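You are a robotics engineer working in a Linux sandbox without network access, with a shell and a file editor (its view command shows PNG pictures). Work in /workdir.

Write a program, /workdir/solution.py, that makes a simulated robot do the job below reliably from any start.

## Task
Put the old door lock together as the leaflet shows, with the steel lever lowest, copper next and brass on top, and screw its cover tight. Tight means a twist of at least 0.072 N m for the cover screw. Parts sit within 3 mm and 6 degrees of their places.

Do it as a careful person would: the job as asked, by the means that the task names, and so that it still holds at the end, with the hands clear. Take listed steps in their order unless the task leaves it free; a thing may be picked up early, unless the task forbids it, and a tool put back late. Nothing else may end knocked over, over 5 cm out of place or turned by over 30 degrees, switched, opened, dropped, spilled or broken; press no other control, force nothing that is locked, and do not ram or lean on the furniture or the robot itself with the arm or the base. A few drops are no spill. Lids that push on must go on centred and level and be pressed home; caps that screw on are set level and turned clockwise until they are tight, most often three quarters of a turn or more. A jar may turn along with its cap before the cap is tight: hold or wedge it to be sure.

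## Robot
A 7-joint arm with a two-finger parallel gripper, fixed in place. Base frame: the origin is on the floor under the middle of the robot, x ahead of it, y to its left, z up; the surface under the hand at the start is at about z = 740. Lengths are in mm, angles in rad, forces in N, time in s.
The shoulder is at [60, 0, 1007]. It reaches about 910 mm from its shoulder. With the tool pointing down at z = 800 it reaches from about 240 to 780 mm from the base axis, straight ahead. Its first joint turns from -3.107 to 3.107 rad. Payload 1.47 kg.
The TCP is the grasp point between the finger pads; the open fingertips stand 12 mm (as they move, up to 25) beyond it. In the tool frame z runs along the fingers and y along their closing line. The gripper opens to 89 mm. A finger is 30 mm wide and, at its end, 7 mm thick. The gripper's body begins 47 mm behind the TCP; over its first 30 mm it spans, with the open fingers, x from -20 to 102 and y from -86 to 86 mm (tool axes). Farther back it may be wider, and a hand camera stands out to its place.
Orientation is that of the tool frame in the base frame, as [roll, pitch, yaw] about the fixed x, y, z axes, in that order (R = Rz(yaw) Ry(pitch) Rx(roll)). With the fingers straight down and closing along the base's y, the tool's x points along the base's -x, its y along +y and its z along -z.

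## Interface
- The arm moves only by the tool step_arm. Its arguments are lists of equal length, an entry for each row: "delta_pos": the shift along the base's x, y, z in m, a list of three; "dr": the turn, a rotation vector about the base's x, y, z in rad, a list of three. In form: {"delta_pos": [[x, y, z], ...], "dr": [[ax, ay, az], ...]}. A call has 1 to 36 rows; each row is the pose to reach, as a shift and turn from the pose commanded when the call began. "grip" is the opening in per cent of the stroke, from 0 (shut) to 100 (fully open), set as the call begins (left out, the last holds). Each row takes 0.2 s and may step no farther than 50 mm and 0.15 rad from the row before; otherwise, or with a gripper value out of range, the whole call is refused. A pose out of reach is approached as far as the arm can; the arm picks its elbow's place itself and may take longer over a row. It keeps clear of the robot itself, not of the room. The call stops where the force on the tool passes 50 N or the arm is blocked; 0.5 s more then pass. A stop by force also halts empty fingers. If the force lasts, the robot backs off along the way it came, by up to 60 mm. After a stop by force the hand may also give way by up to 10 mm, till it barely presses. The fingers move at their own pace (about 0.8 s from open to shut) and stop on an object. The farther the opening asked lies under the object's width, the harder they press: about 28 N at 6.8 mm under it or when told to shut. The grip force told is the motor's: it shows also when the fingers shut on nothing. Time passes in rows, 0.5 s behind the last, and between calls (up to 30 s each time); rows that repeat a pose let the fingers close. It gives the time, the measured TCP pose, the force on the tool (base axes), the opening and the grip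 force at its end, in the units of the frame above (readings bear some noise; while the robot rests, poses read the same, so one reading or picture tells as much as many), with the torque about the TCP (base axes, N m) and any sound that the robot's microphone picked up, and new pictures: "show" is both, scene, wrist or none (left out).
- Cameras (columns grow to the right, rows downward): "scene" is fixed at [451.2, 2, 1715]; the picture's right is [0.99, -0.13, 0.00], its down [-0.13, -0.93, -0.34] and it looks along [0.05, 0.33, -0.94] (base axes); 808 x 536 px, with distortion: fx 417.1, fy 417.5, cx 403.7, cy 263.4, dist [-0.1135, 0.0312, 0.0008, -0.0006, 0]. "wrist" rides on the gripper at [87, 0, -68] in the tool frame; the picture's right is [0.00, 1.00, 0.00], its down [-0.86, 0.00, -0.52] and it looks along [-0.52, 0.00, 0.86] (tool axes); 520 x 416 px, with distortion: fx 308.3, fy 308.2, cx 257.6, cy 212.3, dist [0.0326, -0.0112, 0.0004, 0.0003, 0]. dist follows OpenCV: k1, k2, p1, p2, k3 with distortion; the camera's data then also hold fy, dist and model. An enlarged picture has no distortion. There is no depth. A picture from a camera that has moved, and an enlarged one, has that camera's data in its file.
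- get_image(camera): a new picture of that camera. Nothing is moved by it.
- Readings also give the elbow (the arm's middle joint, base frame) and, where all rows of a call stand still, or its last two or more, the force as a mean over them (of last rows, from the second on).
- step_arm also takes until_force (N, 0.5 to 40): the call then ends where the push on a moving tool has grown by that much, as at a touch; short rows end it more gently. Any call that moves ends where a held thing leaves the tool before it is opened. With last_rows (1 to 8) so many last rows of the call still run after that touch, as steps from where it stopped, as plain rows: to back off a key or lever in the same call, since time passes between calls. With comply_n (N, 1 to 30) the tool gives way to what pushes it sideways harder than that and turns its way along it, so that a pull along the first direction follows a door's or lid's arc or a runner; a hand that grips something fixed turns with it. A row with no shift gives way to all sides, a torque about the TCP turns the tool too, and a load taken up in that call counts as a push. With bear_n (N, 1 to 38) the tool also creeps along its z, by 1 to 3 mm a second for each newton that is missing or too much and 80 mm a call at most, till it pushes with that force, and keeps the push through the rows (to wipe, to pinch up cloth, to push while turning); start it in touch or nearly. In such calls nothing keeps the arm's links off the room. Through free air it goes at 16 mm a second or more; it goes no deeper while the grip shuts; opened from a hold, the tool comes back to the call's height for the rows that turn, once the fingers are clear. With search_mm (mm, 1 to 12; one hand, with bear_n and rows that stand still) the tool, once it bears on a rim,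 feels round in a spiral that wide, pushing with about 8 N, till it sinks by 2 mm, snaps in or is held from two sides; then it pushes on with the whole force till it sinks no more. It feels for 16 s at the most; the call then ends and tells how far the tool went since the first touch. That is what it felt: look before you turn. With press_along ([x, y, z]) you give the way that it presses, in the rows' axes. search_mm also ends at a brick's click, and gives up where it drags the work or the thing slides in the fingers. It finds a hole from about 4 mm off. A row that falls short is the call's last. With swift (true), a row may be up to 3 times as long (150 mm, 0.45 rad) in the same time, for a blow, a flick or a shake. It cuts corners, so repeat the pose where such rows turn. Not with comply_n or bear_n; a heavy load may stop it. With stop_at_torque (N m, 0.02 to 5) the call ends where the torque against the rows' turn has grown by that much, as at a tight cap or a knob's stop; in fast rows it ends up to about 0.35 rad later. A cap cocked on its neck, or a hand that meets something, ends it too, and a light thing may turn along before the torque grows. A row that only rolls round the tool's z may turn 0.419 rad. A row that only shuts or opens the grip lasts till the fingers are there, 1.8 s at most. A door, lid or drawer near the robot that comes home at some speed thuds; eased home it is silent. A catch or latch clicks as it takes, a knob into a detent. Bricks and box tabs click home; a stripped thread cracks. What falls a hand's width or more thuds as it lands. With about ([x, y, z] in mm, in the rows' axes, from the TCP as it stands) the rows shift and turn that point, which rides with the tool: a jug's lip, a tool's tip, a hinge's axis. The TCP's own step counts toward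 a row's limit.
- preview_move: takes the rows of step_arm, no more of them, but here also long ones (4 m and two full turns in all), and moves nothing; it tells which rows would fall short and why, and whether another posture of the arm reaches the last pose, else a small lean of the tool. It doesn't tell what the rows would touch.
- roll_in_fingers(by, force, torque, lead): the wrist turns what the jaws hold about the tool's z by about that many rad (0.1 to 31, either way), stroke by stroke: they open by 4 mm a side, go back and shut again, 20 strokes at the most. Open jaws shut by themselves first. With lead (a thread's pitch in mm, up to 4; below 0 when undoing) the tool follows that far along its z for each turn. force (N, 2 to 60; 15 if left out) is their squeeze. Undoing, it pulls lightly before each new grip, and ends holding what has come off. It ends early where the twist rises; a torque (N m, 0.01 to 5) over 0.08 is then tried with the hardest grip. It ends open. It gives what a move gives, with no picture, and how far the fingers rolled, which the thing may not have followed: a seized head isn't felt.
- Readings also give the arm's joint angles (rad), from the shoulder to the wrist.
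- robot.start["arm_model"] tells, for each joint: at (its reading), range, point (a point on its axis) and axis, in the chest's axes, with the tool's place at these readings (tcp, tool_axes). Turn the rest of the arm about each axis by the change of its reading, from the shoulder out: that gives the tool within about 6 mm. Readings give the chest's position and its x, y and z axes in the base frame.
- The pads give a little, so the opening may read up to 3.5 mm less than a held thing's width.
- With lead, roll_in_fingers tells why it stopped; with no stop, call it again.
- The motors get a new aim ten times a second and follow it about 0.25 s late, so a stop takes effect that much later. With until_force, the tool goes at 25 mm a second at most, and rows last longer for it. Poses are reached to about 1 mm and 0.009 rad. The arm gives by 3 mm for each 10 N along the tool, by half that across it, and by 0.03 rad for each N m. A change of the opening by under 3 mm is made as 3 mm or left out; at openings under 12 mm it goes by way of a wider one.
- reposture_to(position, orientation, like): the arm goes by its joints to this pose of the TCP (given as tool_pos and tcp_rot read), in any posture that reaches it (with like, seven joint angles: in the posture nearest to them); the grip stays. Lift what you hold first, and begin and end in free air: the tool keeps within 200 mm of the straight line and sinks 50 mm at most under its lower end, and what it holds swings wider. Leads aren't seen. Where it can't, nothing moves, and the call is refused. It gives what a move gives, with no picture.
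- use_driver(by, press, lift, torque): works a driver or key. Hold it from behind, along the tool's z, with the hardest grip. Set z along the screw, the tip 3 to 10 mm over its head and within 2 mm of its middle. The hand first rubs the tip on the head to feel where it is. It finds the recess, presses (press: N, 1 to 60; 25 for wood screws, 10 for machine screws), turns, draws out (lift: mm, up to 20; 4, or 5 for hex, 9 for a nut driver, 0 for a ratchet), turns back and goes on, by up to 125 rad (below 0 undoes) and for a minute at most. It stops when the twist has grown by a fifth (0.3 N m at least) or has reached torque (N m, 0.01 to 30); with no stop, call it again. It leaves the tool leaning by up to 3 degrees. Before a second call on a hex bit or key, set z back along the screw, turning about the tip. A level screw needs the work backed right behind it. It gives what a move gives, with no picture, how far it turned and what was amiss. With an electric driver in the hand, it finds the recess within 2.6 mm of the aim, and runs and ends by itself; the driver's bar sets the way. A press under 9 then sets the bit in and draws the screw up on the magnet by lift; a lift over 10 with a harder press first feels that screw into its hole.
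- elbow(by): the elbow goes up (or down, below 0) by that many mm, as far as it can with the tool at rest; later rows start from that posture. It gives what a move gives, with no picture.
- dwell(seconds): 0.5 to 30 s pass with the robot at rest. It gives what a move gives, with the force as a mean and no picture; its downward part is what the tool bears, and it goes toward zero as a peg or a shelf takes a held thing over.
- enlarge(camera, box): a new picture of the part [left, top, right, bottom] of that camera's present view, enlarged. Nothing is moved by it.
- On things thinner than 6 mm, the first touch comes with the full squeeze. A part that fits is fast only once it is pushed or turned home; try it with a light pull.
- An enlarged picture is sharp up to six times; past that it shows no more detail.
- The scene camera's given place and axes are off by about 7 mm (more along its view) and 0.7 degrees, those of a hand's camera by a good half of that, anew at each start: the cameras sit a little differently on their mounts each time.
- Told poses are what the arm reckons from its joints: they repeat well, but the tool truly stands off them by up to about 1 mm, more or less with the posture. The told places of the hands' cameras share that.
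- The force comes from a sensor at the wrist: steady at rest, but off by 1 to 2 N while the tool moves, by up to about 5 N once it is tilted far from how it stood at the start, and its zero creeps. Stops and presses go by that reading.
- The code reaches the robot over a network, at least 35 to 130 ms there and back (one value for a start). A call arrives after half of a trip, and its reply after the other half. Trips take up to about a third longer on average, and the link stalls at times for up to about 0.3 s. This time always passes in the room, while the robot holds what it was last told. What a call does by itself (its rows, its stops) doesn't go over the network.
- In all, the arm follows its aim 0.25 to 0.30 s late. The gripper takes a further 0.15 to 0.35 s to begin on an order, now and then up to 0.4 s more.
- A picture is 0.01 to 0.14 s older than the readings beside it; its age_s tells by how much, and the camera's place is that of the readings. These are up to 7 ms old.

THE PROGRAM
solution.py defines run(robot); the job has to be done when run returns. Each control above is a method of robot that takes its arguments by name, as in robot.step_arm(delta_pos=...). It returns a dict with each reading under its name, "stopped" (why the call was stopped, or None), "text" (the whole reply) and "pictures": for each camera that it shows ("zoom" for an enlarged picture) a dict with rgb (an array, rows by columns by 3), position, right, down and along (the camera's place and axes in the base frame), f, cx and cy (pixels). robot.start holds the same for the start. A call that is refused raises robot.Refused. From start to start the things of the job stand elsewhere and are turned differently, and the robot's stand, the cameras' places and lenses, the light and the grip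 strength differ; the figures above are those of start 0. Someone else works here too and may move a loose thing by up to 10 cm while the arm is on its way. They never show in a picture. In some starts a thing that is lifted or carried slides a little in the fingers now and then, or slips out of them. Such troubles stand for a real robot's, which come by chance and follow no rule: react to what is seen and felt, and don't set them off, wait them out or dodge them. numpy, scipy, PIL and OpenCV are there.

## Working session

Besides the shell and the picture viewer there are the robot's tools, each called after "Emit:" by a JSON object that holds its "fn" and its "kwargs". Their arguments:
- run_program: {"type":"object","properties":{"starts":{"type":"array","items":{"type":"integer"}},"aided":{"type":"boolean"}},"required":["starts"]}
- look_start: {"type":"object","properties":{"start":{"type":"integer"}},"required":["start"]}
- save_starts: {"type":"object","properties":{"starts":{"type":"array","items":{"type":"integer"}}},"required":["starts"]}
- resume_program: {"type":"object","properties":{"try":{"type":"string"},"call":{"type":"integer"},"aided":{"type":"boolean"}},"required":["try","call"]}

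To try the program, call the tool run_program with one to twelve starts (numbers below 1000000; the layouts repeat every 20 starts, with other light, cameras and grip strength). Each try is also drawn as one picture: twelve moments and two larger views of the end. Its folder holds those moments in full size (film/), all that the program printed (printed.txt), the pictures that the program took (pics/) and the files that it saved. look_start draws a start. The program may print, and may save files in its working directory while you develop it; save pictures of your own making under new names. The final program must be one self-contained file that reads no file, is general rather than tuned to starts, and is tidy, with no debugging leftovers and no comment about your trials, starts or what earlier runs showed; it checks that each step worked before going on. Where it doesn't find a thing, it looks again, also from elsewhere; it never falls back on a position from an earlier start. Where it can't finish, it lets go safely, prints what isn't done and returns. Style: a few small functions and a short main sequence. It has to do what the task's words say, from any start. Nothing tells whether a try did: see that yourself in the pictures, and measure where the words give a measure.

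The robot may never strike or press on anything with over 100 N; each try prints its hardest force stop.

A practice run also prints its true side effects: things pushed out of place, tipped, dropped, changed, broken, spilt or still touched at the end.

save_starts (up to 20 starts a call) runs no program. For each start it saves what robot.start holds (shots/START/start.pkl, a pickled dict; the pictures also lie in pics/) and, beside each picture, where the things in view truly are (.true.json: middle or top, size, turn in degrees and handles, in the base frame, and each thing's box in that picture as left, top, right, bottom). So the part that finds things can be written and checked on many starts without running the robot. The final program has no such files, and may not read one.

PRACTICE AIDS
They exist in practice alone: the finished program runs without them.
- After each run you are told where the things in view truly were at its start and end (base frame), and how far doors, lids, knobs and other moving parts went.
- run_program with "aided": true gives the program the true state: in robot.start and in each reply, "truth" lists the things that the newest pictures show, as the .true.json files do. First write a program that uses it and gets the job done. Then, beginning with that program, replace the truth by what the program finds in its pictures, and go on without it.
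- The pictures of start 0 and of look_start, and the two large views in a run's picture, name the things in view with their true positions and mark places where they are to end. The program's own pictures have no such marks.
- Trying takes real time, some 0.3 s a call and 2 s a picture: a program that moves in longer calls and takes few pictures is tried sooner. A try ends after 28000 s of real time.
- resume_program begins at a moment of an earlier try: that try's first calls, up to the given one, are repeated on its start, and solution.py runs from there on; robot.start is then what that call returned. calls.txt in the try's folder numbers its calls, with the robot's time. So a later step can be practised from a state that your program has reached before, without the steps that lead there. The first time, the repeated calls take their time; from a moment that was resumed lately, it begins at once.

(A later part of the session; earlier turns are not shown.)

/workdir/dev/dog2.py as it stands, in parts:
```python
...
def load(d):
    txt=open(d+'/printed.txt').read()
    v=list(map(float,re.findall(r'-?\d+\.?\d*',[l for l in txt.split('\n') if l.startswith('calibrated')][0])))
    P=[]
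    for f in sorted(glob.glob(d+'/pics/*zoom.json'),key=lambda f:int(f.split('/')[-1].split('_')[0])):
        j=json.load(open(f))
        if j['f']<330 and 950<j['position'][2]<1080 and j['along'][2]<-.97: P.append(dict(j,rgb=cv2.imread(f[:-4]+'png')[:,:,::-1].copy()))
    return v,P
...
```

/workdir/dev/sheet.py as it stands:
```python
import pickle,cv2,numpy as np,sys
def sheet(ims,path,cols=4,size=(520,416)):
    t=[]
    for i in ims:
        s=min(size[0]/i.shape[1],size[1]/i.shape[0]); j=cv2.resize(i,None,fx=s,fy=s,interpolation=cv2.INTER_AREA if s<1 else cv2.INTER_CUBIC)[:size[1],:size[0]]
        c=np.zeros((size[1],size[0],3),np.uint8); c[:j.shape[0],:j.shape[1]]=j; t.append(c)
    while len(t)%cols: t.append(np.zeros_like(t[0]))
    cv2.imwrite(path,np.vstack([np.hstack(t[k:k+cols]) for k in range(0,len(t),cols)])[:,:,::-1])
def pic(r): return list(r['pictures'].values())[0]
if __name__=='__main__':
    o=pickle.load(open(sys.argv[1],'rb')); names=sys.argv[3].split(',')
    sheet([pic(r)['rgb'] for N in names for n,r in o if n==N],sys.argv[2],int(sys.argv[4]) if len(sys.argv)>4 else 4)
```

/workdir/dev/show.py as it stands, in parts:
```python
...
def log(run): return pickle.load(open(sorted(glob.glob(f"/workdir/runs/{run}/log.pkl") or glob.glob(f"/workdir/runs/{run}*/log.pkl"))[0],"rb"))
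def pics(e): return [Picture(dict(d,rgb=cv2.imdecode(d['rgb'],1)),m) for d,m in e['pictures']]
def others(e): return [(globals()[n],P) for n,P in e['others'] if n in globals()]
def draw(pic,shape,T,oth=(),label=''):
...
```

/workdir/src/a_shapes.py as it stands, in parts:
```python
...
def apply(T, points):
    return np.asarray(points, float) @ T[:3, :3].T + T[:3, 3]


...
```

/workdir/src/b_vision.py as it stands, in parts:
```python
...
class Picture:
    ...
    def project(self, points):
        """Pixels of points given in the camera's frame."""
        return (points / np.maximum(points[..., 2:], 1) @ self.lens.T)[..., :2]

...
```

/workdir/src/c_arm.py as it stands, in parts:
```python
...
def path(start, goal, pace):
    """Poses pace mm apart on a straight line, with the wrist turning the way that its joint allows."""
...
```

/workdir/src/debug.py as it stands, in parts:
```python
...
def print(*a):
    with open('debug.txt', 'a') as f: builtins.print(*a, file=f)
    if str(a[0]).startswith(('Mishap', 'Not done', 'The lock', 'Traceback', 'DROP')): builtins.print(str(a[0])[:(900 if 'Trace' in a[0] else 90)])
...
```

```bash
cd /workdir; python3 - <<'E'
import sys
sys.path.insert(0,'/workdir/dev')
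from show import *
ims=[]
for run,n,k in (('020_start17',1200,0),('020_start11',2673,1),('020_start11',2309,0),('020_start19',386,0),('020_start8',729,0),('020_start3',1436,0),('020_start8',205,0),('020_start11',375,0),('020_start0',1482,0)):
    L=log(run); e=L[n-2]
    p=pics(e)[k]; ims.append(draw(p,globals()[e['shape']],e['R'],others(e),f"{run} {n} {e['fit']:.2f}"))
sheet(ims,'/workdir/pics/a.png',3,(660,528))
E
```

```text
(no output)
```

View /workdir/pics/a.png

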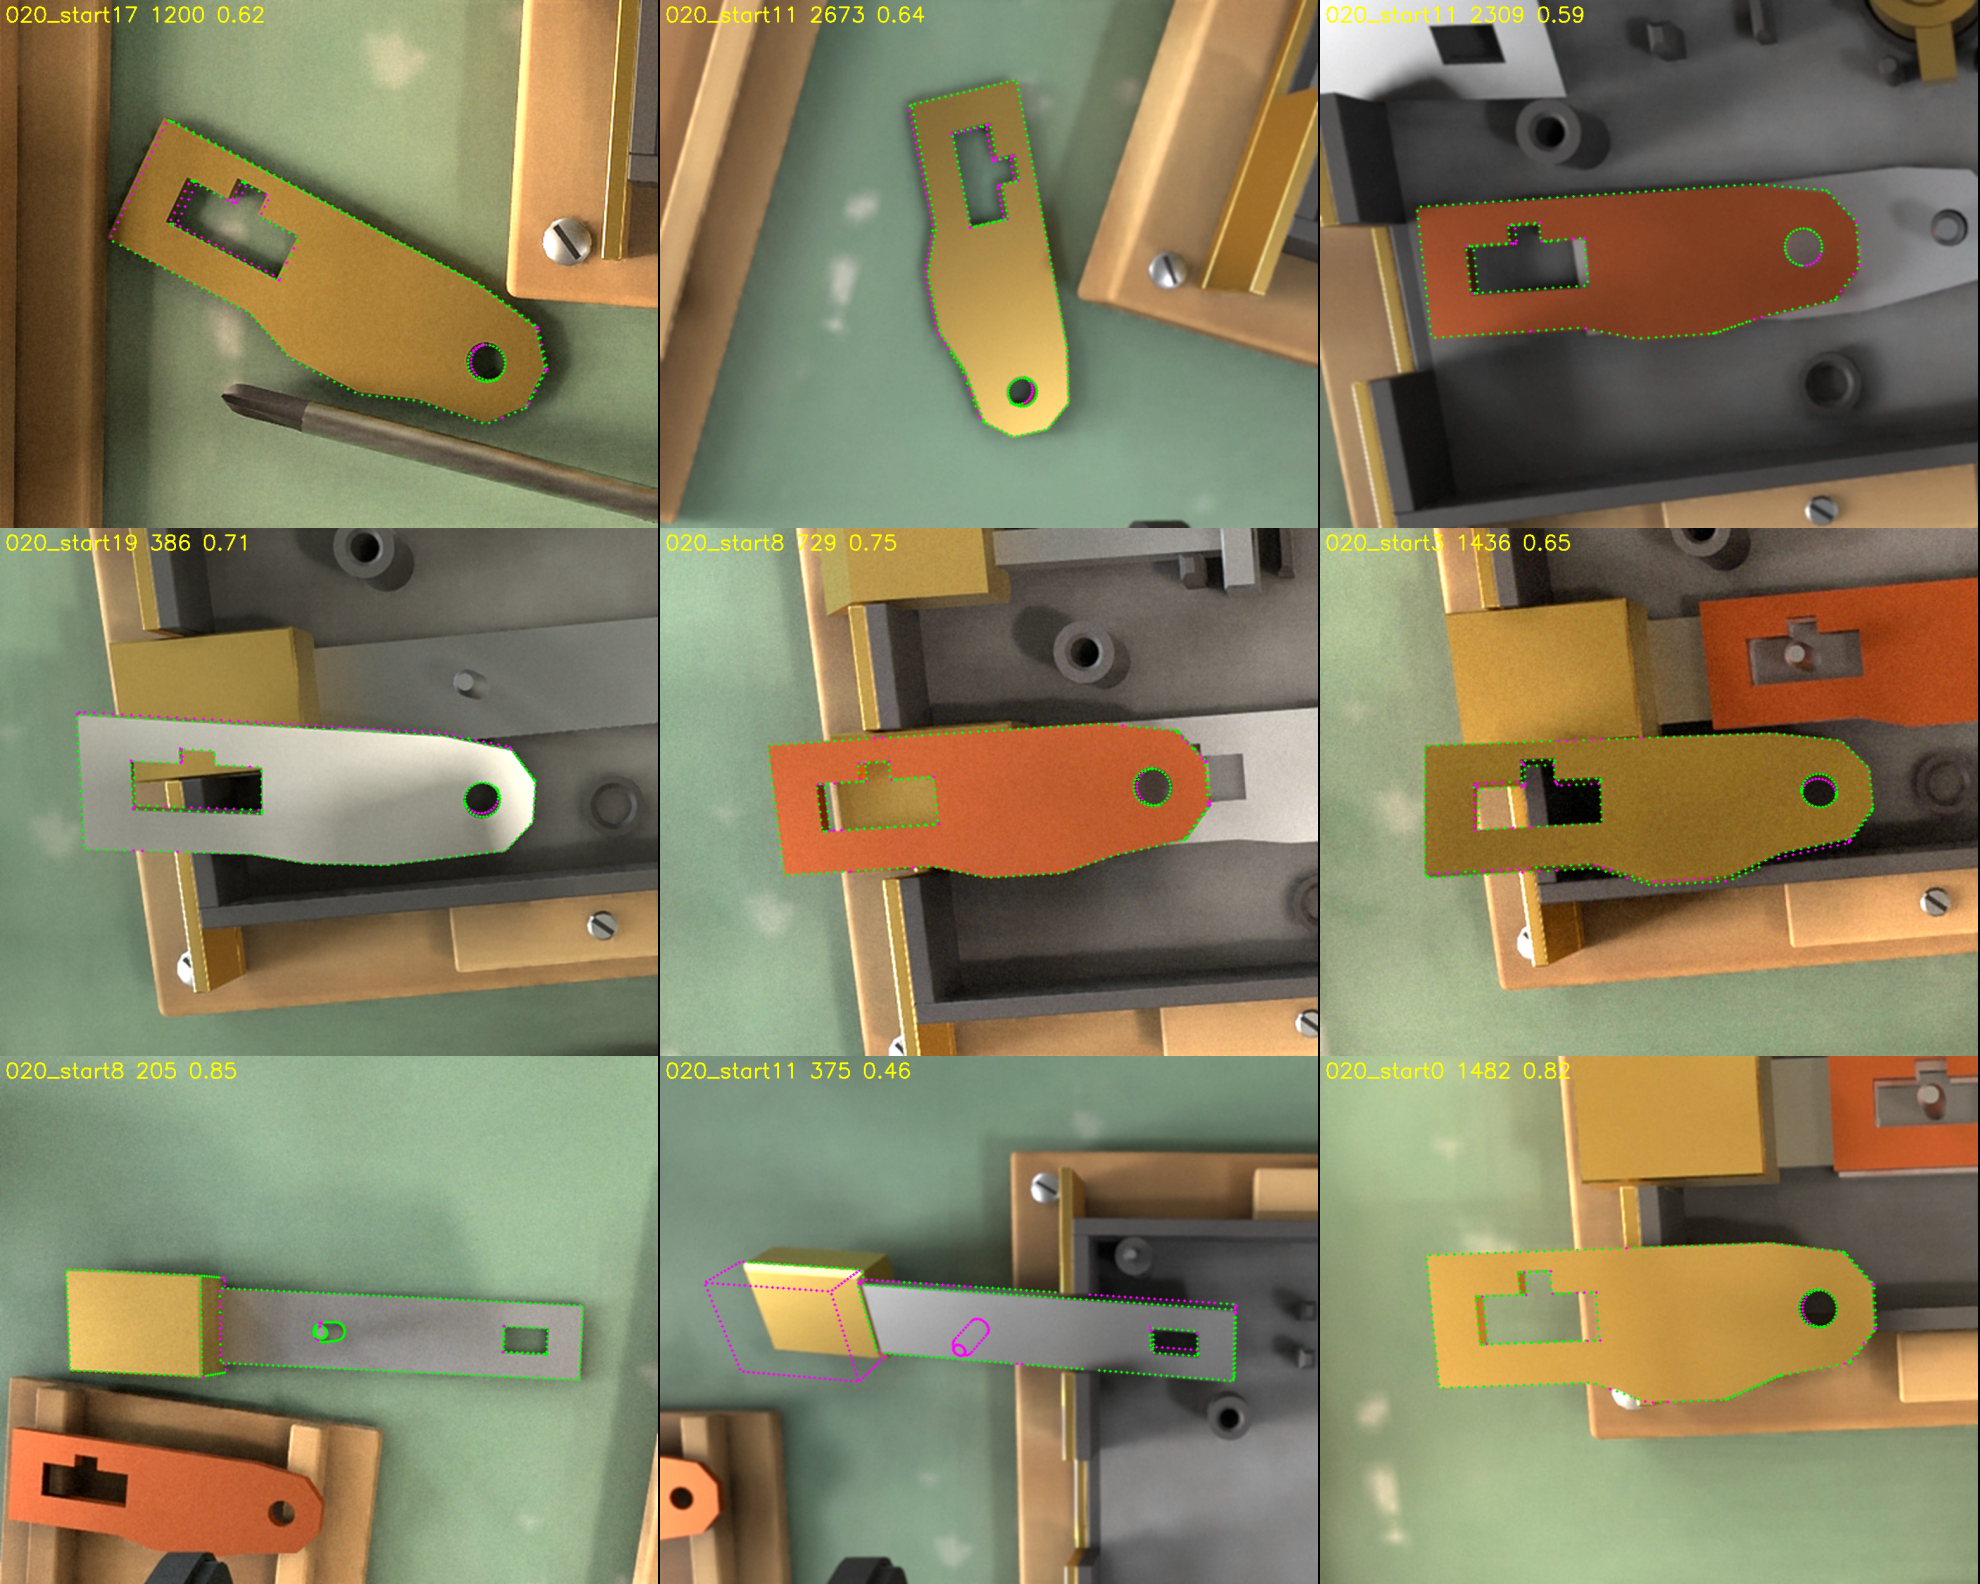

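```bash
cd /workdir; python3 - <<'E'
import sys,json,glob
sys.path.insert(0,'/workdir/dev')
from show import *
import re
run='020_start17'
L=log(run); mount=L[-1]['pictures'][0][1]
case=[P for n,P in L[-1]['others'] if n=='CASE'][0]
F=sorted(glob.glob(f'/workdir/runs/{run}/pics/*zoom.json'),key=lambda f:int(f.split('/')[-1].split('_')[0]))
print(len(F), json.load(open(F[0])).keys())
out=[]
for f in F:
    d=json.load(open(f))
    if d['f']>320: continue
    d['rgb']=cv2.imread(f.replace('.json','.png'))[:,:,::-1].copy()
    p=Picture(d,mount); c=apply(inv(case),p.camera[:3,3])
    if c[0]<-150 and c[1]<0: out.append((f,p,c)); print(f,c)
ims=[]
for f,p,c in (out[0],out[-1]):
  for z in (-15,-7):
    X,Y=np.meshgrid(np.arange(-290,-150,.2),np.arange(30,-180,-.2))
    px=np.float32(p.project(apply(inv(p.camera)@case,np.stack([X,Y,X*0+z],-1))))
    im=cv2.remap(p.rgb,px,None,cv2.INTER_CUBIC); im=np.clip(im*(240/np.percentile(im,99)),0,255).astype(np.uint8)
    for x in range(-280,-150,20): cv2.line(im,((x+290)*5,0),((x+290)*5,15),(255,0,0)); cv2.putText(im,str(x),((x+290)*5-20,30),0,.5,(255,0,0),1)
    for y in range(-160,30,20): cv2.line(im,(0,(30-y)*5),(15,(30-y)*5),(255,0,0)); cv2.putText(im,str(y),(18,(30-y)*5+5),0,.5,(255,0,0),1)
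    ims.append(im)
cv2.imwrite('/workdir/pics/a.png',np.hstack(ims[0:1]+ims[2:])[:,:,::-1])
E
```

```text
427 dict_keys(['position', 'right', 'down', 'along', 'f', 'cx', 'cy', 'age_s'])
/workdir/runs/020_start17/pics/052_zoom.json [-206.71  -66.38  282.2 ]
/workdir/runs/020_start17/pics/182_zoom.json [-206.28  -66.09  200.69]
/workdir/runs/020_start17/pics/349_zoom.json [-206.49  -65.6   240.79]
/workdir/runs/020_start17/pics/485_zoom.json [-206.42  -66.09  201.09]
/workdir/runs/020_start17/pics/536_zoom.json [-206.37  -65.58  310.98]
/workdir/runs/020_start17/pics/591_zoom.json [-206.99  -66.81  242.  ]
/workdir/runs/020_start17/pics/642_zoom.json [-205.93  -66.16  201.39]
/workdir/runs/020_start17/pics/907_zoom.json [-205.86  -65.65  201.07]
```

View /workdir/pics/a.png

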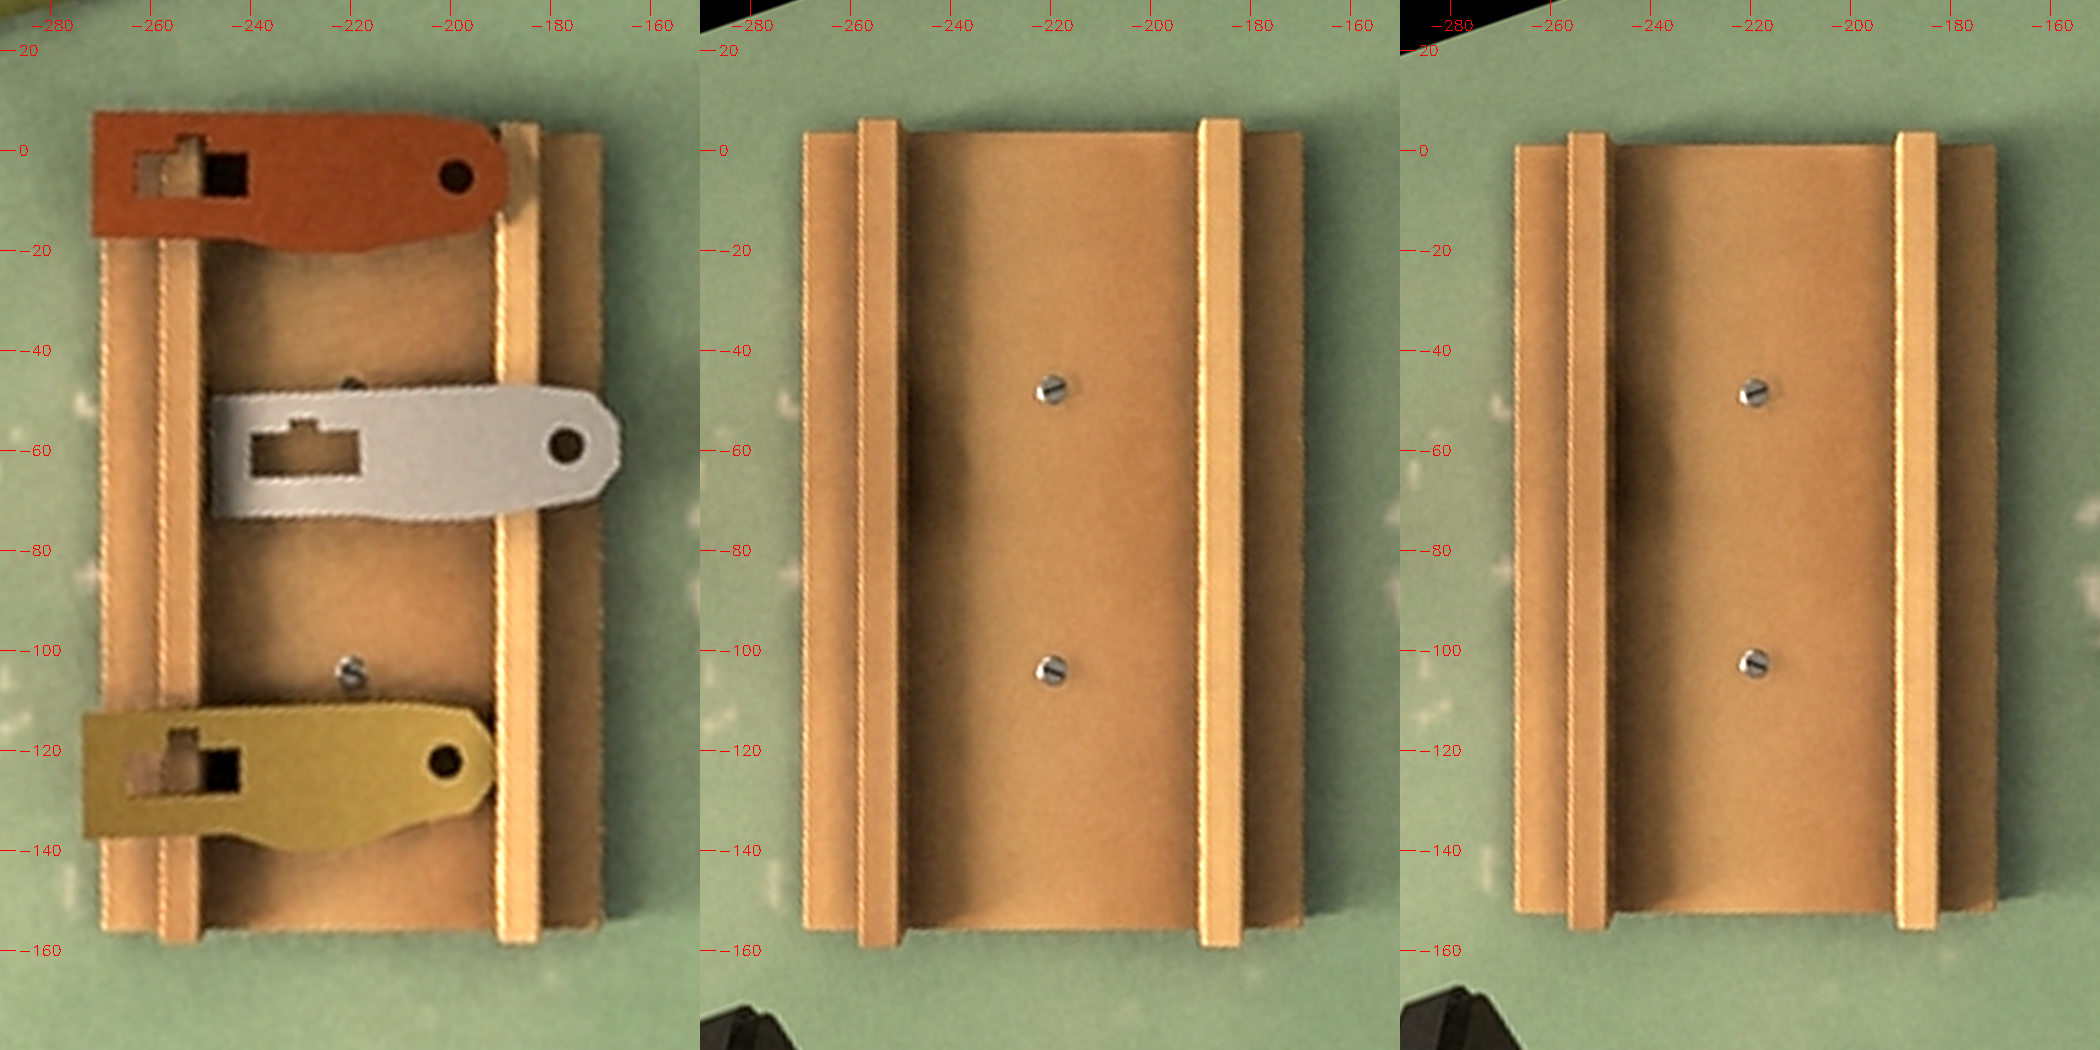

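```bash
cd /workdir; ls; ls src dev old; cat build.sh; wc -l src/*.py; cat src/a_shapes.py
```

```text
__pycache__
build.sh
dev
old
pics
runs
shots
solution.py
src
start0
truths.txt
dev:
base.py
brief.sh
cal0.py
cal1.py
dog.py
dog2.py
fit1.pkl
fit2.py
fitshape.py
geo.py
ims.pkl
insp.py
insp2.py
knobfit.py
meas.py
models0.py
o2.py
orth.py
raw.py
rect.py
refit.py
regress.py
rings.py
runs
scores.py
sheet.py
show.py
slides.py
sub.py
t_cal.py
t_fing.py
t_leaf.py
t_search.py
tri.py

old:
b_vision_v1.py
b_vision_v2.py
c_arm_v1.py
c_arm_v2.py
c_arm_v2b.py
d_job_v1.py
d_job_v2.py
d_job_v2b.py
src_019

src:
a_shapes.py
b_vision.py
c_arm.py
d_job.py
debug.py
drop.py
exp1.py
exp2.py
#!/bin/bash
cd /workdir/src; cat a_shapes.py b_vision.py c_arm.py d_job.py "$@" > ../solution.py; python3 -m py_compile ../solution.py && wc -l ../solution.py
  223 src/a_shapes.py
  127 src/b_vision.py
  172 src/c_arm.py
  550 src/d_job.py
   83 src/debug.py
   35 src/drop.py
   64 src/exp1.py
   32 src/exp2.py
 1286 total
"""Puts the old door lock together as its leaflet shows.

Every part is found by fitting a model of its edges to pictures of the wrist camera, measured again
in the fingers just over its place, let down until it touches, and checked by depth and by sight.
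Lengths are in mm, angles in degrees, poses are 4 x 4 matrices in the base frame.
"""
from dataclasses import dataclass, field, replace
from itertools import cycle, product, starmap

import cv2
import numpy as np
from numpy.linalg import inv, norm
from scipy.optimize import least_squares
from scipy.spatial.transform import Rotation


# ---------------------------------------------------------------- poses and solids

def pose(x=0, y=0, z=0, *turn):
    """A shift, and a turn given as a rotation vector."""
    T = np.eye(4)
    T[:3, 3] = x, y, z
    if turn:
        T[:3, :3] = Rotation.from_rotvec(turn, degrees=True).as_matrix()
    return T


def spin(angle):
    return pose(0, 0, 0, 0, 0, angle)


def raised(T, height):
    return pose(0, 0, height) @ T


def turn_of(T):
    return Rotation.from_matrix(T[:3, :3]).as_rotvec(degrees=True)


def apply(T, points):
    return np.asarray(points, float) @ T[:3, :3].T + T[:3, 3]


def unit(v):
    return v / np.maximum(norm(v, axis=-1, keepdims=True), 1e-9)


def bearing(v):
    return np.degrees(np.arctan2(v[1], v[0]))


def wrap(angle, period=360):
    return (angle + period / 2) % period - period / 2


def rect(x0, x1, y0, y1):
    return np.array([(x0, y0), (x1, y0), (x1, y1), (x0, y1)], float)


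def oval(x, y, width, height=None):
    a = np.linspace(0, 2 * np.pi, 32, endpoint=False)
    return np.c_[x + np.cos(a) * width / 2, y + np.sin(a) * (height or width) / 2]


def loft(*levels):
    """A body through (outline, z) levels; outlines run anticlockwise."""
    return np.array([np.c_[outline, np.full(len(outline), z)] for outline, z in levels], float)


def prism(outline, z0, z1):
    return loft((outline, z0), (outline, z1))


def box(x0, x1, y0, y1, z0, z1):
    return prism(rect(x0, x1, y0, y1), z0, z1)


def lathe(x, y, *profile):
    """A round body through (diameter, z) levels."""
    return loft(*[(oval(x, y, diameter), z) for diameter, z in profile])


def rod(x, y, diameter, z0, z1):
    return lathe(x, y, (diameter, z0), (diameter, z1))


def upright(body):
    return body[..., [0, 2, 1]] * [1, -1, 1]


def edges(body, sign):
    """Each edge of a body as its two ends and the normals of its two faces."""
    after = np.roll(body, -1, 1)
    sides = sign * unit(np.cross(after[:-1] - body[1:], after[1:] - body[:-1]))
    cap = np.broadcast_to(unit(np.cross(body[0], after[0]).sum(0)), body[:1].shape)
    faces = np.concatenate([-cap, sides, cap])
    rings = np.stack([body, after, faces[:-1], faces[1:]], 2)
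    ribs = np.stack([body[:-1], body[1:], np.roll(sides, 1, 1), sides], 2)
    return np.concatenate([rings.reshape(-1, 4, 3), ribs.reshape(-1, 4, 3)])


class Shape:
    """Points along the edges of some bodies, and a grid of cells that tells what they hide."""

    def __init__(self, solids, holes=(), cell=0.5):
        self.cell, bodies = cell, [(body, 1) for body in solids] + [(body, -1) for body in holes]
        found = np.concatenate([edges(*body) for body in bodies])
        counts = np.ceil(norm(found[:, 1] - found[:, 0], axis=1) / (3 * cell) + 1e-6).astype(int)
        shares = np.concatenate([(np.arange(n) + 0.5) / n for n in counts])[:, None]
        found = np.repeat(found, counts, 0)
        self.points = found[:, 0] + shares * (found[:, 1] - found[:, 0])
        self.steps = (found[:, 1] - found[:, 0]) / np.repeat(counts, counts)[:, None]
        self.normals = found[:, 2:]
        self.low, self.high = self.points.min(0) - 2 * cell, self.points.max(0) + 2 * cell
        self.bounds = self.low, self.high
        self.middle, self.radius = (self.low + self.high) / 2, norm(self.high - self.low) / 2
        self.cells = np.zeros(np.ceil((self.high - self.low) / cell).astype(int) + 1, np.uint8)
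        for body, sign in bodies:
            self.fill((body - self.low) / cell, int(sign > 0))

    def fill(self, body, value):
        axis = np.ptp(body[0], axis=0).argmin()
        body = body[np.argsort(body[:, 0, axis])]
        levels, layers = body[:, 0, axis], np.moveaxis(self.cells, axis, 0)
        for k in range(int(levels[0] + 0.99), int(levels[-1] + 1.01)):
            place = np.interp(k, levels, np.arange(len(levels)))
            i = min(int(place), len(levels) - 2)
            outline = np.delete(body[i] + (place - i) * (body[i + 1] - body[i]), axis, 1)
            corners = np.rint(outline[:, ::-1] * 16).astype(np.int32)
            layers[k] = cv2.fillPoly(layers[k].copy(), [corners], value, shift=4)

    def at(self, T):
        return apply(T, self.points[::2])

    def holds(self, points):
        i = np.clip(np.rint((points - self.low) / self.cell).astype(int), 0, np.array(self.cells.shape) - 1)
        return self.cells[i[..., 0], i[..., 1], i[..., 2]] > 0

    def hides(self, points, eye):
        rays = eye - points + 1e-6
        a, b = (self.low - points) / rays, (self.high - points) / rays
        first = np.maximum(np.minimum(a, b).max(1), 2 * self.cell / norm(rays, axis=1))
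        last = np.minimum(np.maximum(a, b).min(1), 1)
        hit = last > first
        shares = np.linspace(first[hit], last[hit], 30)[..., None]
        hit[hit] = self.holds(points[hit] + shares * rays[hit]).any(0)
        return hit

    def outline(self, T, eye, others=()):
        """The edge points that show from the eye, past the (shape, pose) pairs in others."""
        own_eye = apply(inv(T), eye)
        front = np.einsum('nkc,nc->nk', self.normals, own_eye - self.points) > 0
        sharp = (self.normals[:, 0] * self.normals[:, 1]).sum(1) < 0.8
        i = np.flatnonzero((front[:, 0] != front[:, 1]) | (sharp & front[:, 0]))
        points = self.points[i] + 1.4 * self.cell * unit((self.normals[i] * front[i, :, None]).sum(1))
        hidden = self.hides(points, own_eye)
        for shape, place in others:
            hidden |= shape.hides(apply(inv(place) @ T, points), apply(inv(place), eye))
        return i[~hidden]


# ---------------------------------------------------------------- the lock

FLOOR = 21  # the case's frame has its origin on its floor, this far over the bench
DOWELS = (-60, 49), (64, -47)
SCREW_AT, PIVOT_AT, HUB_AT, KEY_AT = (-36, 9), (30, -16), (32, 30), (4, -42)


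def case_shape():
    wall = [(-75, -58), (75, -58), (75, 58), (-75, 58), (-75, 39.8), (-71, 39.8), (-71, 54), (71, 54),
            (71, -54), (-71, -54), (-71, -29.9), (-75, -29.9)]
    jig = [box(-95, 95, -78, 78, -FLOOR, -4), box(-30, 30, 58, 72, -4, 6.5), box(-30, 30, -72, -58, -4, 6.5)]
    shell = [box(-75, 75, -58, 58, -4, 0), prism(wall, 0, 16), box(-75, -71, -2.1, 20.1, 0, 16)]
    face = [box(-78, -75, a, b, -4, 16) for a, b in ((-70, -29.9), (-2.1, 20.1), (39.8, 70))]
    fittings = [rod(*SCREW_AT, 11, 0, 16), lathe(*PIVOT_AT, (6, 0), (6, 13), (3.6, 16)),
                rod(*HUB_AT, 27.2, 0, 3.2), rod(*KEY_AT, 12, 0, 2.6), box(0, 3, 22, 38, 0, 6.7),
                rod(23.5, 13.5, 4, 0, 11), rod(40.5, 13.5, 4, 0, 11),
                box(-18, -14, 21.3, 26.3, 0, 10), box(-18, -14, 33.7, 38.7, 0, 10)]
    for dowel in DOWELS:
        fittings += [rod(*dowel, 9, 0, 16), lathe(*dowel, (4.4, 16), (4.4, 20), (2.2, 22.2))]
    holes = [rod(*SCREW_AT, 5, 4, 16), rod(*HUB_AT, 22.8, 0, 3.2), rod(*KEY_AT, 7.2, 0, 2.6)]
    return Shape(jig + shell + face + fittings, holes)


def lever_shape(belly, gate):
    outline = [(-70, -12), (-42, -12), (-32, -belly), (-18, -belly), (-8, -12), (5, -10), (10, -4), (10, 4),
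               (5, 10), (-8, 12), (-70, 12)]
    window = [(-61.8, -4.35), (-40.1, -4.35), (-40.1, 4.35), (-48, 4.35), (-48, gate), (-53.7, gate),
              (-53.7, 4.35), (-61.8, 4.35)]
    return Shape([prism(outline, 0, 3)], [prism(window, 0, 3), rod(0, 0, 6.8, 0, 3)])


def cover_shape():
    a = np.linspace(-2.5, 2.5, 15)
    keyhole = np.r_[np.c_[np.cos(a), np.sin(a)] * 3.4 + KEY_AT, [(-9.3, -40.05), (-9.3, -43.95)]]
    solids = [box(-75, 75, -58, 58, 0, 3.2), box(-18, 17.3, -8, -1, 3.2, 15),
              lathe(*HUB_AT, (22, 3.2), (22, 13), (20, 15))]
    holes = [rod(*HUB_AT, 12, 0, 15), rod(*SCREW_AT, 5.6, 0, 3.2), prism(keyhole, 0, 3.5)]
    return Shape(solids, holes + [rod(*dowel, 5.2, 0, 3.2) for dowel in DOWELS])


CASE, COVER = case_shape(), cover_shape()
HUB = Shape([rod(0, 0, 22, 0, 15.3), rod(0, 0, 15.6, 15.3, 18.8), box(-3, 3, -19.5, 19.5, 5.8, 13.8)],
            [box(-4.2, 4.2, -4.2, 4.2, 0, 18.8)])
DEAD_BOLT = Shape([box(-65.5, -31.6, -12.8, 12.8, 0, 13.5), box(-31.6, 65.5, -10, 10, 0, 3),
                   lathe(-0.6, 0, (5, 3), (5, 13), (3, 15))], [box(44.5, 56.4, -3.5, 3.5, 0, 3)])
LATCH = Shape([loft((rect(-42, -6.4, -9.05, 9.05), 0), (rect(-31.4, -6.4, -9.05, 9.05), 13.5)),
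               box(-6.4, 36.5, -3, 3, 0, 7), box(36.5, 42, -11, 11, 0, 12)])
SCREW = Shape([rod(0, 0, 5, 0, 15.5), lathe(0, 0, (8.6, 15.5), (8.6, 18.7), (6.6, 20))])
ROSE = Shape([lathe(0, 0, (46, 0), (46, 7.5), (42, 9.3), (30, 11.1))], [rod(0, 0, 23.1, 1.5, 11.1)])
KEY = Shape([rod(0, 0, 6, 0, 45), rod(0, 0, 8, 23, 25.5), upright(prism(oval(0, 55, 28, 22), -2, 2))],
            [upright(prism(oval(0, 55, 17, 11), -2, 2))])
KNOB = Shape([lathe(0, 0, (4, 0), (7, 1.6)), box(-4, 4, -4, 4, 1.6, 27.5), rod(0, 0, 17.8, 27.5, 45),
              lathe(0, 0, (18, 45), (43, 51.4), (45.6, 52.8), (50.2, 58.3), (50.2, 59.7), (39.5, 70.3), (36.5, 71.4),
                    (20, 73.6))])
DRIVER = Shape([lathe(0, 0, *profile)[..., [2, 0, 1]] for profile in (
    [(1.8, 0), (5.2, 2), (6, 3.8), (6, 15.7)], [(6, 15.7), (6, 100)],
    [(12, 100), (20, 101.7), (24.3, 104.5), (26.3, 109.5), (24.4, 119), (25, 126)],
    [(25, 126), (30.3, 141), (32.2, 153), (33, 195), (27, 200), (14, 203.5)])])
RACK = Shape([box(-100, 100, -25, 25, 0, 24)])
LEAFLET = Shape([loft(*[(rect(-210, 210, 0.52 * z, 193 - z / 5), z) for z in np.linspace(0, 266, 25)])], cell=1.5)
FINGER = Shape([box(-15.5, 15.5, -0.3, 7.5, 0, 41), loft((rect(-7, 7, 0, 14), 7), (rect(-8, 8, 0, 15), 35)),
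                loft((rect(-16, 16, -1, 14), 41), (rect(-18, 18, -1, 45), 75))])
```

```bash
cd /workdir; cat src/b_vision.py
```

```text
# ---------------------------------------------------------------- seeing

class Picture:
    def __init__(self, data, mount):
        self.rgb, self.f = data['rgb'], data['f']
        self.lens = np.array([[self.f, 0, data['cx']], [0, data.get('fy', self.f), data['cy']], [0, 0, 1]])
        if 'dist' in data:
            self.rgb = cv2.undistort(self.rgb, self.lens, np.array(data['dist']))
        axes = Rotation.from_matrix(np.c_[data['right'], data['down'], data['along']])
        self.camera = pose(*data['position'], *axes.as_rotvec(degrees=True)) @ mount
        soft = cv2.GaussianBlur(self.rgb.astype(np.float32), (0, 0), 1.0)
        self.slopes = [cv2.Sobel(soft, -1, 1, 0) / 8, cv2.Sobel(soft, -1, 0, 1) / 8]
        self.grain = 4 * np.median(norm(self.slopes[0], axis=2)) + 0.3

    def project(self, points):
        """Pixels of points given in the camera's frame."""
        return (points / np.maximum(points[..., 2:], 1) @ self.lens.T)[..., :2]

    def outline(self, shape, T, others):
        i = shape.outline(T, self.camera[:3, 3], others)
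        pixels = self.project(apply(inv(self.camera) @ T, shape.points[i]))
        return i[((pixels > 3) & (pixels < np.array(self.rgb.shape[1::-1]) - 4)).all(1)]

    def directions(self, blur, wide):
        """How much more clearly an edge runs through each pixel than all about it, for each of twelve directions."""
        gx, gy = self.slopes
        strength = (gx * gx + gy * gy).sum(2) + self.grain ** 2
        sharp = (gy * gy - gx * gx).sum(2) / strength, -2 * (gx * gy).sum(2) / strength
        cos, sin = (cv2.GaussianBlur(c, (0, 0), blur) - cv2.blur(c, (int(wide) | 1,) * 2) for c in sharp)
        return [np.float32(cos * np.cos(a) + sin * np.sin(a)) for a in np.arange(12) * np.pi / 6]


def nearest_edges(picture, shape, i, C, reach):
    """For points i of a shape at C in the camera's frame: the nearest edge's pixel, normal, clearness and length."""
    points = apply(C, shape.points[i])
    pixels, scale = picture.project(points), picture.f / points[:, 2]
    steps = picture.project(apply(C, shape.points[i] + shape.steps[i])) - pixels
    along = unit(steps)
    across = along[:, ::-1] * [1, -1]
    spread = np.maximum(reach * scale, 1.0)
    half = int(2.5 * np.median(spread)) + 2
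    offsets = np.arange(-half, half + 1)
    lines = np.float32(pixels[:, None] + offsets[:, None] * across[:, None])
    gx, gy = (cv2.remap(slope, lines, None, cv2.INTER_LINEAR) for slope in picture.slopes)
    steep, skew = (norm(gx * d[:, None, :1] + gy * d[:, None, 1:], axis=2) for d in (across, along))
    a, b, c = steep[:, :-2], steep[:, 1:-1], steep[:, 2:]
    offsets = offsets[1:-1] + np.clip((c - a) / np.maximum(2 * (2 * b - a - c), 1e-6), -0.5, 0.5)
    clear = np.maximum(b - 1.5 * skew[:, 1:-1], 0) ** 2
    clear = (b >= a) * (b > c) * clear / (clear + picture.grain ** 2) * np.exp(-0.5 * (offsets / spread[:, None]) ** 2)
    best = np.arange(len(i)), clear.argmax(1)
    return pixels + offsets[best][:, None] * across, across / scale[:, None], clear[best], norm(steps, axis=1) / scale


def adjust(shape, views, place, x, sigma, reach):
    """Refines x, expected within sigma of zero, till the shape at place(x, picture) lies on the views' edges.

    Views are (picture, edge points) pairs. Returns x and the share of the outline that the pictures bear out.
    """
    for reach in np.geomspace(reach, 0.25, 8):
        normal, pull = np.diag(sigma ** -2.0), -x / sigma ** 2
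        borne = whole = 1e-6
        for picture, i in views:
            edge, across, clear, length = nearest_edges(picture, shape, i, place(x, picture), reach)
            misses = np.array([((picture.project(apply(place(x + d, picture), shape.points[i])) - edge) * across).sum(1)
                               for d in np.eye(len(x) + 1, len(x), -1) * 0.01])
            slopes = (misses[1:] - misses[0]) / 0.01
            weighted = slopes * clear * length / (10 * np.maximum(reach, norm(across, axis=1)) ** 2)
            normal, pull = normal + weighted @ slopes.T, pull - weighted @ misses[0]
            borne, whole = borne + clear @ length, whole + length.sum()
        x = x + np.linalg.solve(normal, pull)
    return x, borne / whole if whole > 15 else 0.0


def guesses(picture, shape, frame, T, sigma, others, count):
    """Tries the two freest shifts and the freest turn of a frame that carries the shape at T.

    Returns the offsets at which the outline meets most edges, with their scores, and the step between tries.
    """
    shifts, turn = np.argsort(sigma[:3])[1:], 3 + np.argmax(sigma[3:])
    to_camera, carried = inv(picture.camera) @ frame, inv(frame) @ T
    scale = picture.f / max(apply(to_camera @ carried, shape.middle)[2], 50)
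    step = np.clip(sigma[:3].max() / 12, 0.4, 0.4 * np.sqrt(shape.radius))
    grids = [np.arange(-n, n + 1) * step for n in np.int32(2.5 * sigma[shifts] / step)]
    sweep = min(180, 2.5 * sigma[turn])
    angles = np.linspace(-sweep, sweep, 2 * int(np.radians(sweep) * shape.radius / (2 * step)) + 3)
    directions, axes = picture.directions(0.6 * step * scale, (25 + 3 * step) * scale), to_camera[:3, shifts]
    unlikely = np.add.outer((grids[1] / sigma[shifts[1]]) ** 2, (grids[0] / sigma[shifts[0]]) ** 2)
    tries = []
    for angle in angles:
        x = np.eye(6)[turn] * angle
        C = to_camera @ pose(*x) @ carried
        i = picture.outline(shape, picture.camera @ C, others)
        points = apply(C, shape.points[i])
        steps = picture.project(apply(C, shape.points[i] + shape.steps[i])) - picture.project(points)
        lengths = np.cumsum(np.r_[1e-9, norm(steps, axis=1)])
        score = np.zeros(unlikely.shape, np.float32)
        for k in np.searchsorted(lengths, np.linspace(0, lengths[-1], 92)[1:-1])[:90 * len(i)] - 1:
            H = picture.lens @ np.c_[axes * step, points[k] + axes @ [grids[0][0], grids[1][0]]]
            direction = directions[round(bearing(steps[k]) / 15) % 12]
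            score += cv2.warpPerspective(direction, H, score.shape[::-1], flags=cv2.WARP_INVERSE_MAP)
        score = score / 90 - 0.005 * (unlikely + (angle / sigma[turn]) ** 2)
        peaks = np.argwhere(score == cv2.dilate(score, np.ones((7, 7))))
        for row, column in peaks[np.argsort(-score[tuple(peaks.T)])[:count]]:
            x[shifts] = grids[0][column], grids[1][row]
            tries.append((score[row, column], x.copy()))
    best, ends = [], np.array([shape.low, shape.high])
    for score, x in sorted(tries, key=lambda t: -t[0]):
        if len(best) < count and all(norm(apply(pose(*x) @ carried, ends) - apply(pose(*y) @ carried, ends)) > 4 * step
                                     for _, y in best):
            best.append((score, x))
    return best, step


def locate(pictures, shape, T, sigma, others=(), frame=None):
    """Where a shape expected at T is, and how well it fits; sigma is the doubt along and about a frame's axes."""
    frame = T @ pose(*shape.middle) if frame is None else frame
    sigma, carried = np.maximum(sigma, 1e-3), inv(frame) @ T
    starts, step = guesses(pictures[0], shape, frame, T, sigma, others, 3)
    fits = [(T, 0.0)]
    for _, x in starts:
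        views = [(p, p.outline(shape, frame @ pose(*x) @ carried, others)) for p in pictures]
        x, fit = adjust(shape, [view for view in views if len(view[1])],
                        lambda x, picture: inv(picture.camera) @ frame @ pose(*x) @ carried, x, sigma, 1.2 * step)
        fits.append((frame @ pose(*x) @ carried, fit - 0.003 * ((x / sigma) ** 2).sum()))
    return max(fits, key=lambda found: found[1])
```

```bash
cd /workdir; cat src/c_arm.py
```

```text
# ---------------------------------------------------------------- the hand

DOWN = pose(0, 0, 0, 180, 0, 0)
UP = np.array([0.0, 0.0, 1.0])
STROKE = 89.0


class Trouble(Exception):
    """A step did not work."""


def hand_pose(point, heading, lean=(0, 0, 0)):
    """The tool pointing down with its camera toward heading, then leant by a level rotation vector."""
    return pose(*point, *lean) @ spin(heading) @ DOWN


def lean_of(T):
    axis = np.cross(-UP, T[:3, 2])
    return unit(axis) * np.degrees(np.arctan2(norm(axis), -T[2, 2]))


def heading_of(T):
    return bearing((pose(0, 0, 0, *-lean_of(T)) @ T)[:3, 0])


def wrist_roll(T):
    """The camera's side, counted from the side away from the robot; the wrist cannot pass 180."""
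    return wrap(heading_of(T) - bearing(T[:3, 3]))


def path(start, goal, pace):
    """Poses pace mm apart on a straight line, with the wrist turning the way that its joint allows."""
    shift, lean = (goal - start)[:3, 3], lean_of(goal) - lean_of(start)
    roll = wrist_roll(goal) - wrist_roll(start) + wrap(bearing(goal[:3, 3]) - bearing(start[:3, 3]))
    count = int(max(norm(shift) / pace, (abs(roll) + norm(lean)) / 7)) + 1
    return [hand_pose(start[:3, 3] + share * shift, heading_of(start) + share * roll, lean_of(start) + share * lean)
            for share in np.linspace(0, 1, count + 1)[1:]]


def fingertips(width):
    """How far the fingertips stand beyond the TCP; they swing on 60 mm links."""
    return np.sqrt(60 ** 2 - (width / 2 - 7) ** 2) - 35.1


def hand_boxes(width):
    """The room that fingers, links, body and camera take, as pairs of corners in the tool's frame."""
    gap, tip = width / 2, fingertips(width)
    right = np.array([[(-15, gap, tip - 41), (15, gap + 7, tip)], [(-8, gap, tip - 41), (8, gap + 14.5, tip - 7)],
                      [(-20, 0, -77), (20, max(65, gap + 42), tip - 45)], [(-20, 0, -77), (102, 25, -47)],
                      [(-45, 0, -200), (102, 50, -77)]])
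    return np.sort(np.concatenate([right, right * [1, -1, 1]]), axis=1)


def clash(T, boxes, points, margin):
    """How many of the points lie in or near boxes carried at T."""
    points = apply(inv(T), points)
    return sum(((points > low - margin) & (points < high + margin)).all(1).sum() for low, high in boxes)


def bottom(T, boxes):
    """The height of the lowest corner of boxes carried at T."""
    return T[2, 3] + (np.array(boxes) * T[2, :3]).min(1).sum(1).min()


class Hand:
    def __init__(self, robot):
        self.robot, self.mount = robot, np.eye(4)
        self.read(robot.start)
        start = Picture(robot.start['pictures']['wrist'], self.mount)
        self.told_camera, self.lens = inv(self.pose) @ start.camera, start.lens
        self.size = np.array(start.rgb.shape[1::-1])
        self.shoulder = np.add(robot.start['chest position'], robot.start['arm_model']['point'][1])

    def read(self, reply):
        """Takes in a reply; tells whether its call ran to the end."""
        self.reply, self.width = reply, reply['width']
        self.pose = pose(*reply['tool_pos'], *Rotation.from_euler('xyz', reply['tcp_rot']).as_rotvec(degrees=True))
        return not reply['stopped']

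    def reaches(self, T):
        wrist = apply(inv(T), self.shoulder) + [0, 0, 247]
        return np.hypot(norm(wrist[:2]) - 76, wrist[2]) < 638 and abs(wrist_roll(T)) < 160

    def follow(self, poses, **options):
        """Runs through poses as seen from the measured one; tells whether nothing stopped the hand."""
        origin = self.pose
        for k in range(0, len(poses), 30):
            rows = poses[k:k + 30]
            shifts = [((T - origin)[:3, 3] / 1000).tolist() for T in rows]
            turns = [np.radians(turn_of(T @ inv(origin))).tolist() for T in rows]
            if not self.read(self.robot.step_arm(delta_pos=shifts, dr=turns, **options)):
                return False
            origin = rows[-1]
        return True

    def run_along(self, poses):
        if not self.follow(poses + poses[-1:] * 2):
            raise Trouble(self.reply['stopped'])
        if norm((self.pose - poses[-1])[:3, 3]) + norm(turn_of(inv(self.pose) @ poses[-1])) > 10:
            raise Trouble('the arm fell short')

    def go(self, goal, pace=30):
        self.run_along(path(self.pose, goal, pace))

    def rise(self, height):
        goal = raised(self.pose, height)
        return self.follow(path(self.pose, goal, 8) + [goal] * 2)

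    def settle(self, goal):
        """Goes to a pose and corrects what the readings show to be left over."""
        for _ in range(5):
            self.go(goal, pace=10)
            left = inv(goal) @ self.pose
            if norm(left[:2, 3]) < 0.2 and abs(left[2, 3]) < 0.4 and norm(turn_of(left)) < 0.2:
                break

    def lower(self, goal, beyond=0, up=UP):
        """Comes down the line through goal till it touches, at most so far beyond; returns the way left to goal."""
        start = (self.pose - goal)[:3, 3] @ up
        for height in np.linspace(start, -beyond, int(abs(start + beyond) / 9) + 2)[1:]:
            if not self.follow(path(self.pose, pose(*height * up) @ goal, 2), until_force=4):
                break
        return (self.pose - goal)[:3, 3] @ up

    def turn(self, angle, **options):
        """Turns clockwise, as seen from above; tells whether nothing stopped the hand."""
        shares = np.r_[np.linspace(0, 1, int(abs(angle) / 8.55) + 2)[1:], 1]
        turns = np.outer(shares, -UP * np.radians(angle))
        return self.read(self.robot.step_arm(delta_pos=(0 * turns).tolist(), dr=turns.tolist(), **options))

    def lift_elbow(self):
        """Brings the elbow up and away from the robot's body, with the tool at rest."""
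        for _ in range(8):
            height = self.reply['elbow'][2]
            self.read(self.robot.elbow(by=100))
            if self.reply['elbow'][2] < height + 1:
                break

    def grip(self, width):
        if abs(min(width, STROKE) - self.width) > 3:
            self.follow([self.pose] * 3, grip=float(min(width / STROKE * 100, 100)))

    def holds(self):
        """Whether something is between the fingers once they are at rest."""
        self.follow([self.pose] * 5)
        return self.width > 1.5

    def fingers(self):
        return [(FINGER, self.pose @ spin(side) @ pose(0, self.width / 2, fingertips(self.width), 0, 180, 0))
                for side in (0, 180)]

    def look(self, points=None, margin=0.0):
        """A picture that frames the points with margin mm about them, or the camera's whole view."""
        low, high = np.zeros(2), self.size
        if points is not None:
            seen = apply(inv(self.pose @ self.told_camera @ self.mount), points)
            depth = np.maximum(seen[:, 2:], 20)
            pixels = np.clip((seen / depth @ self.lens.T)[:, :2], 0, self.size)
            span = np.ptp(pixels, axis=0) + 2 * margin * self.lens[0, 0] / depth.mean()
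            half = self.size * np.clip((span / self.size).max(), 1 / 6, 1) / 2
            middle = np.clip((pixels.min(0) + pixels.max(0)) / 2, half, self.size - half)
            low, high = middle - half, middle + half
        reply = self.robot.enlarge(camera='wrist', box=[int(v) for v in (*low, *high)])
        return Picture(reply['pictures']['zoom'], self.mount)

    def viewpoint(self, target, distance):
        """The pose that has the camera straight over the target, with the fingers out of the way."""
        T = hand_pose((0, 0, 0), bearing(target)) @ pose(0, 0, 0, 0, 24, 0)
        T[:3, 3] = target + distance * UP - T[:3, :3] @ self.told_camera[:3, 3]
        return T
```

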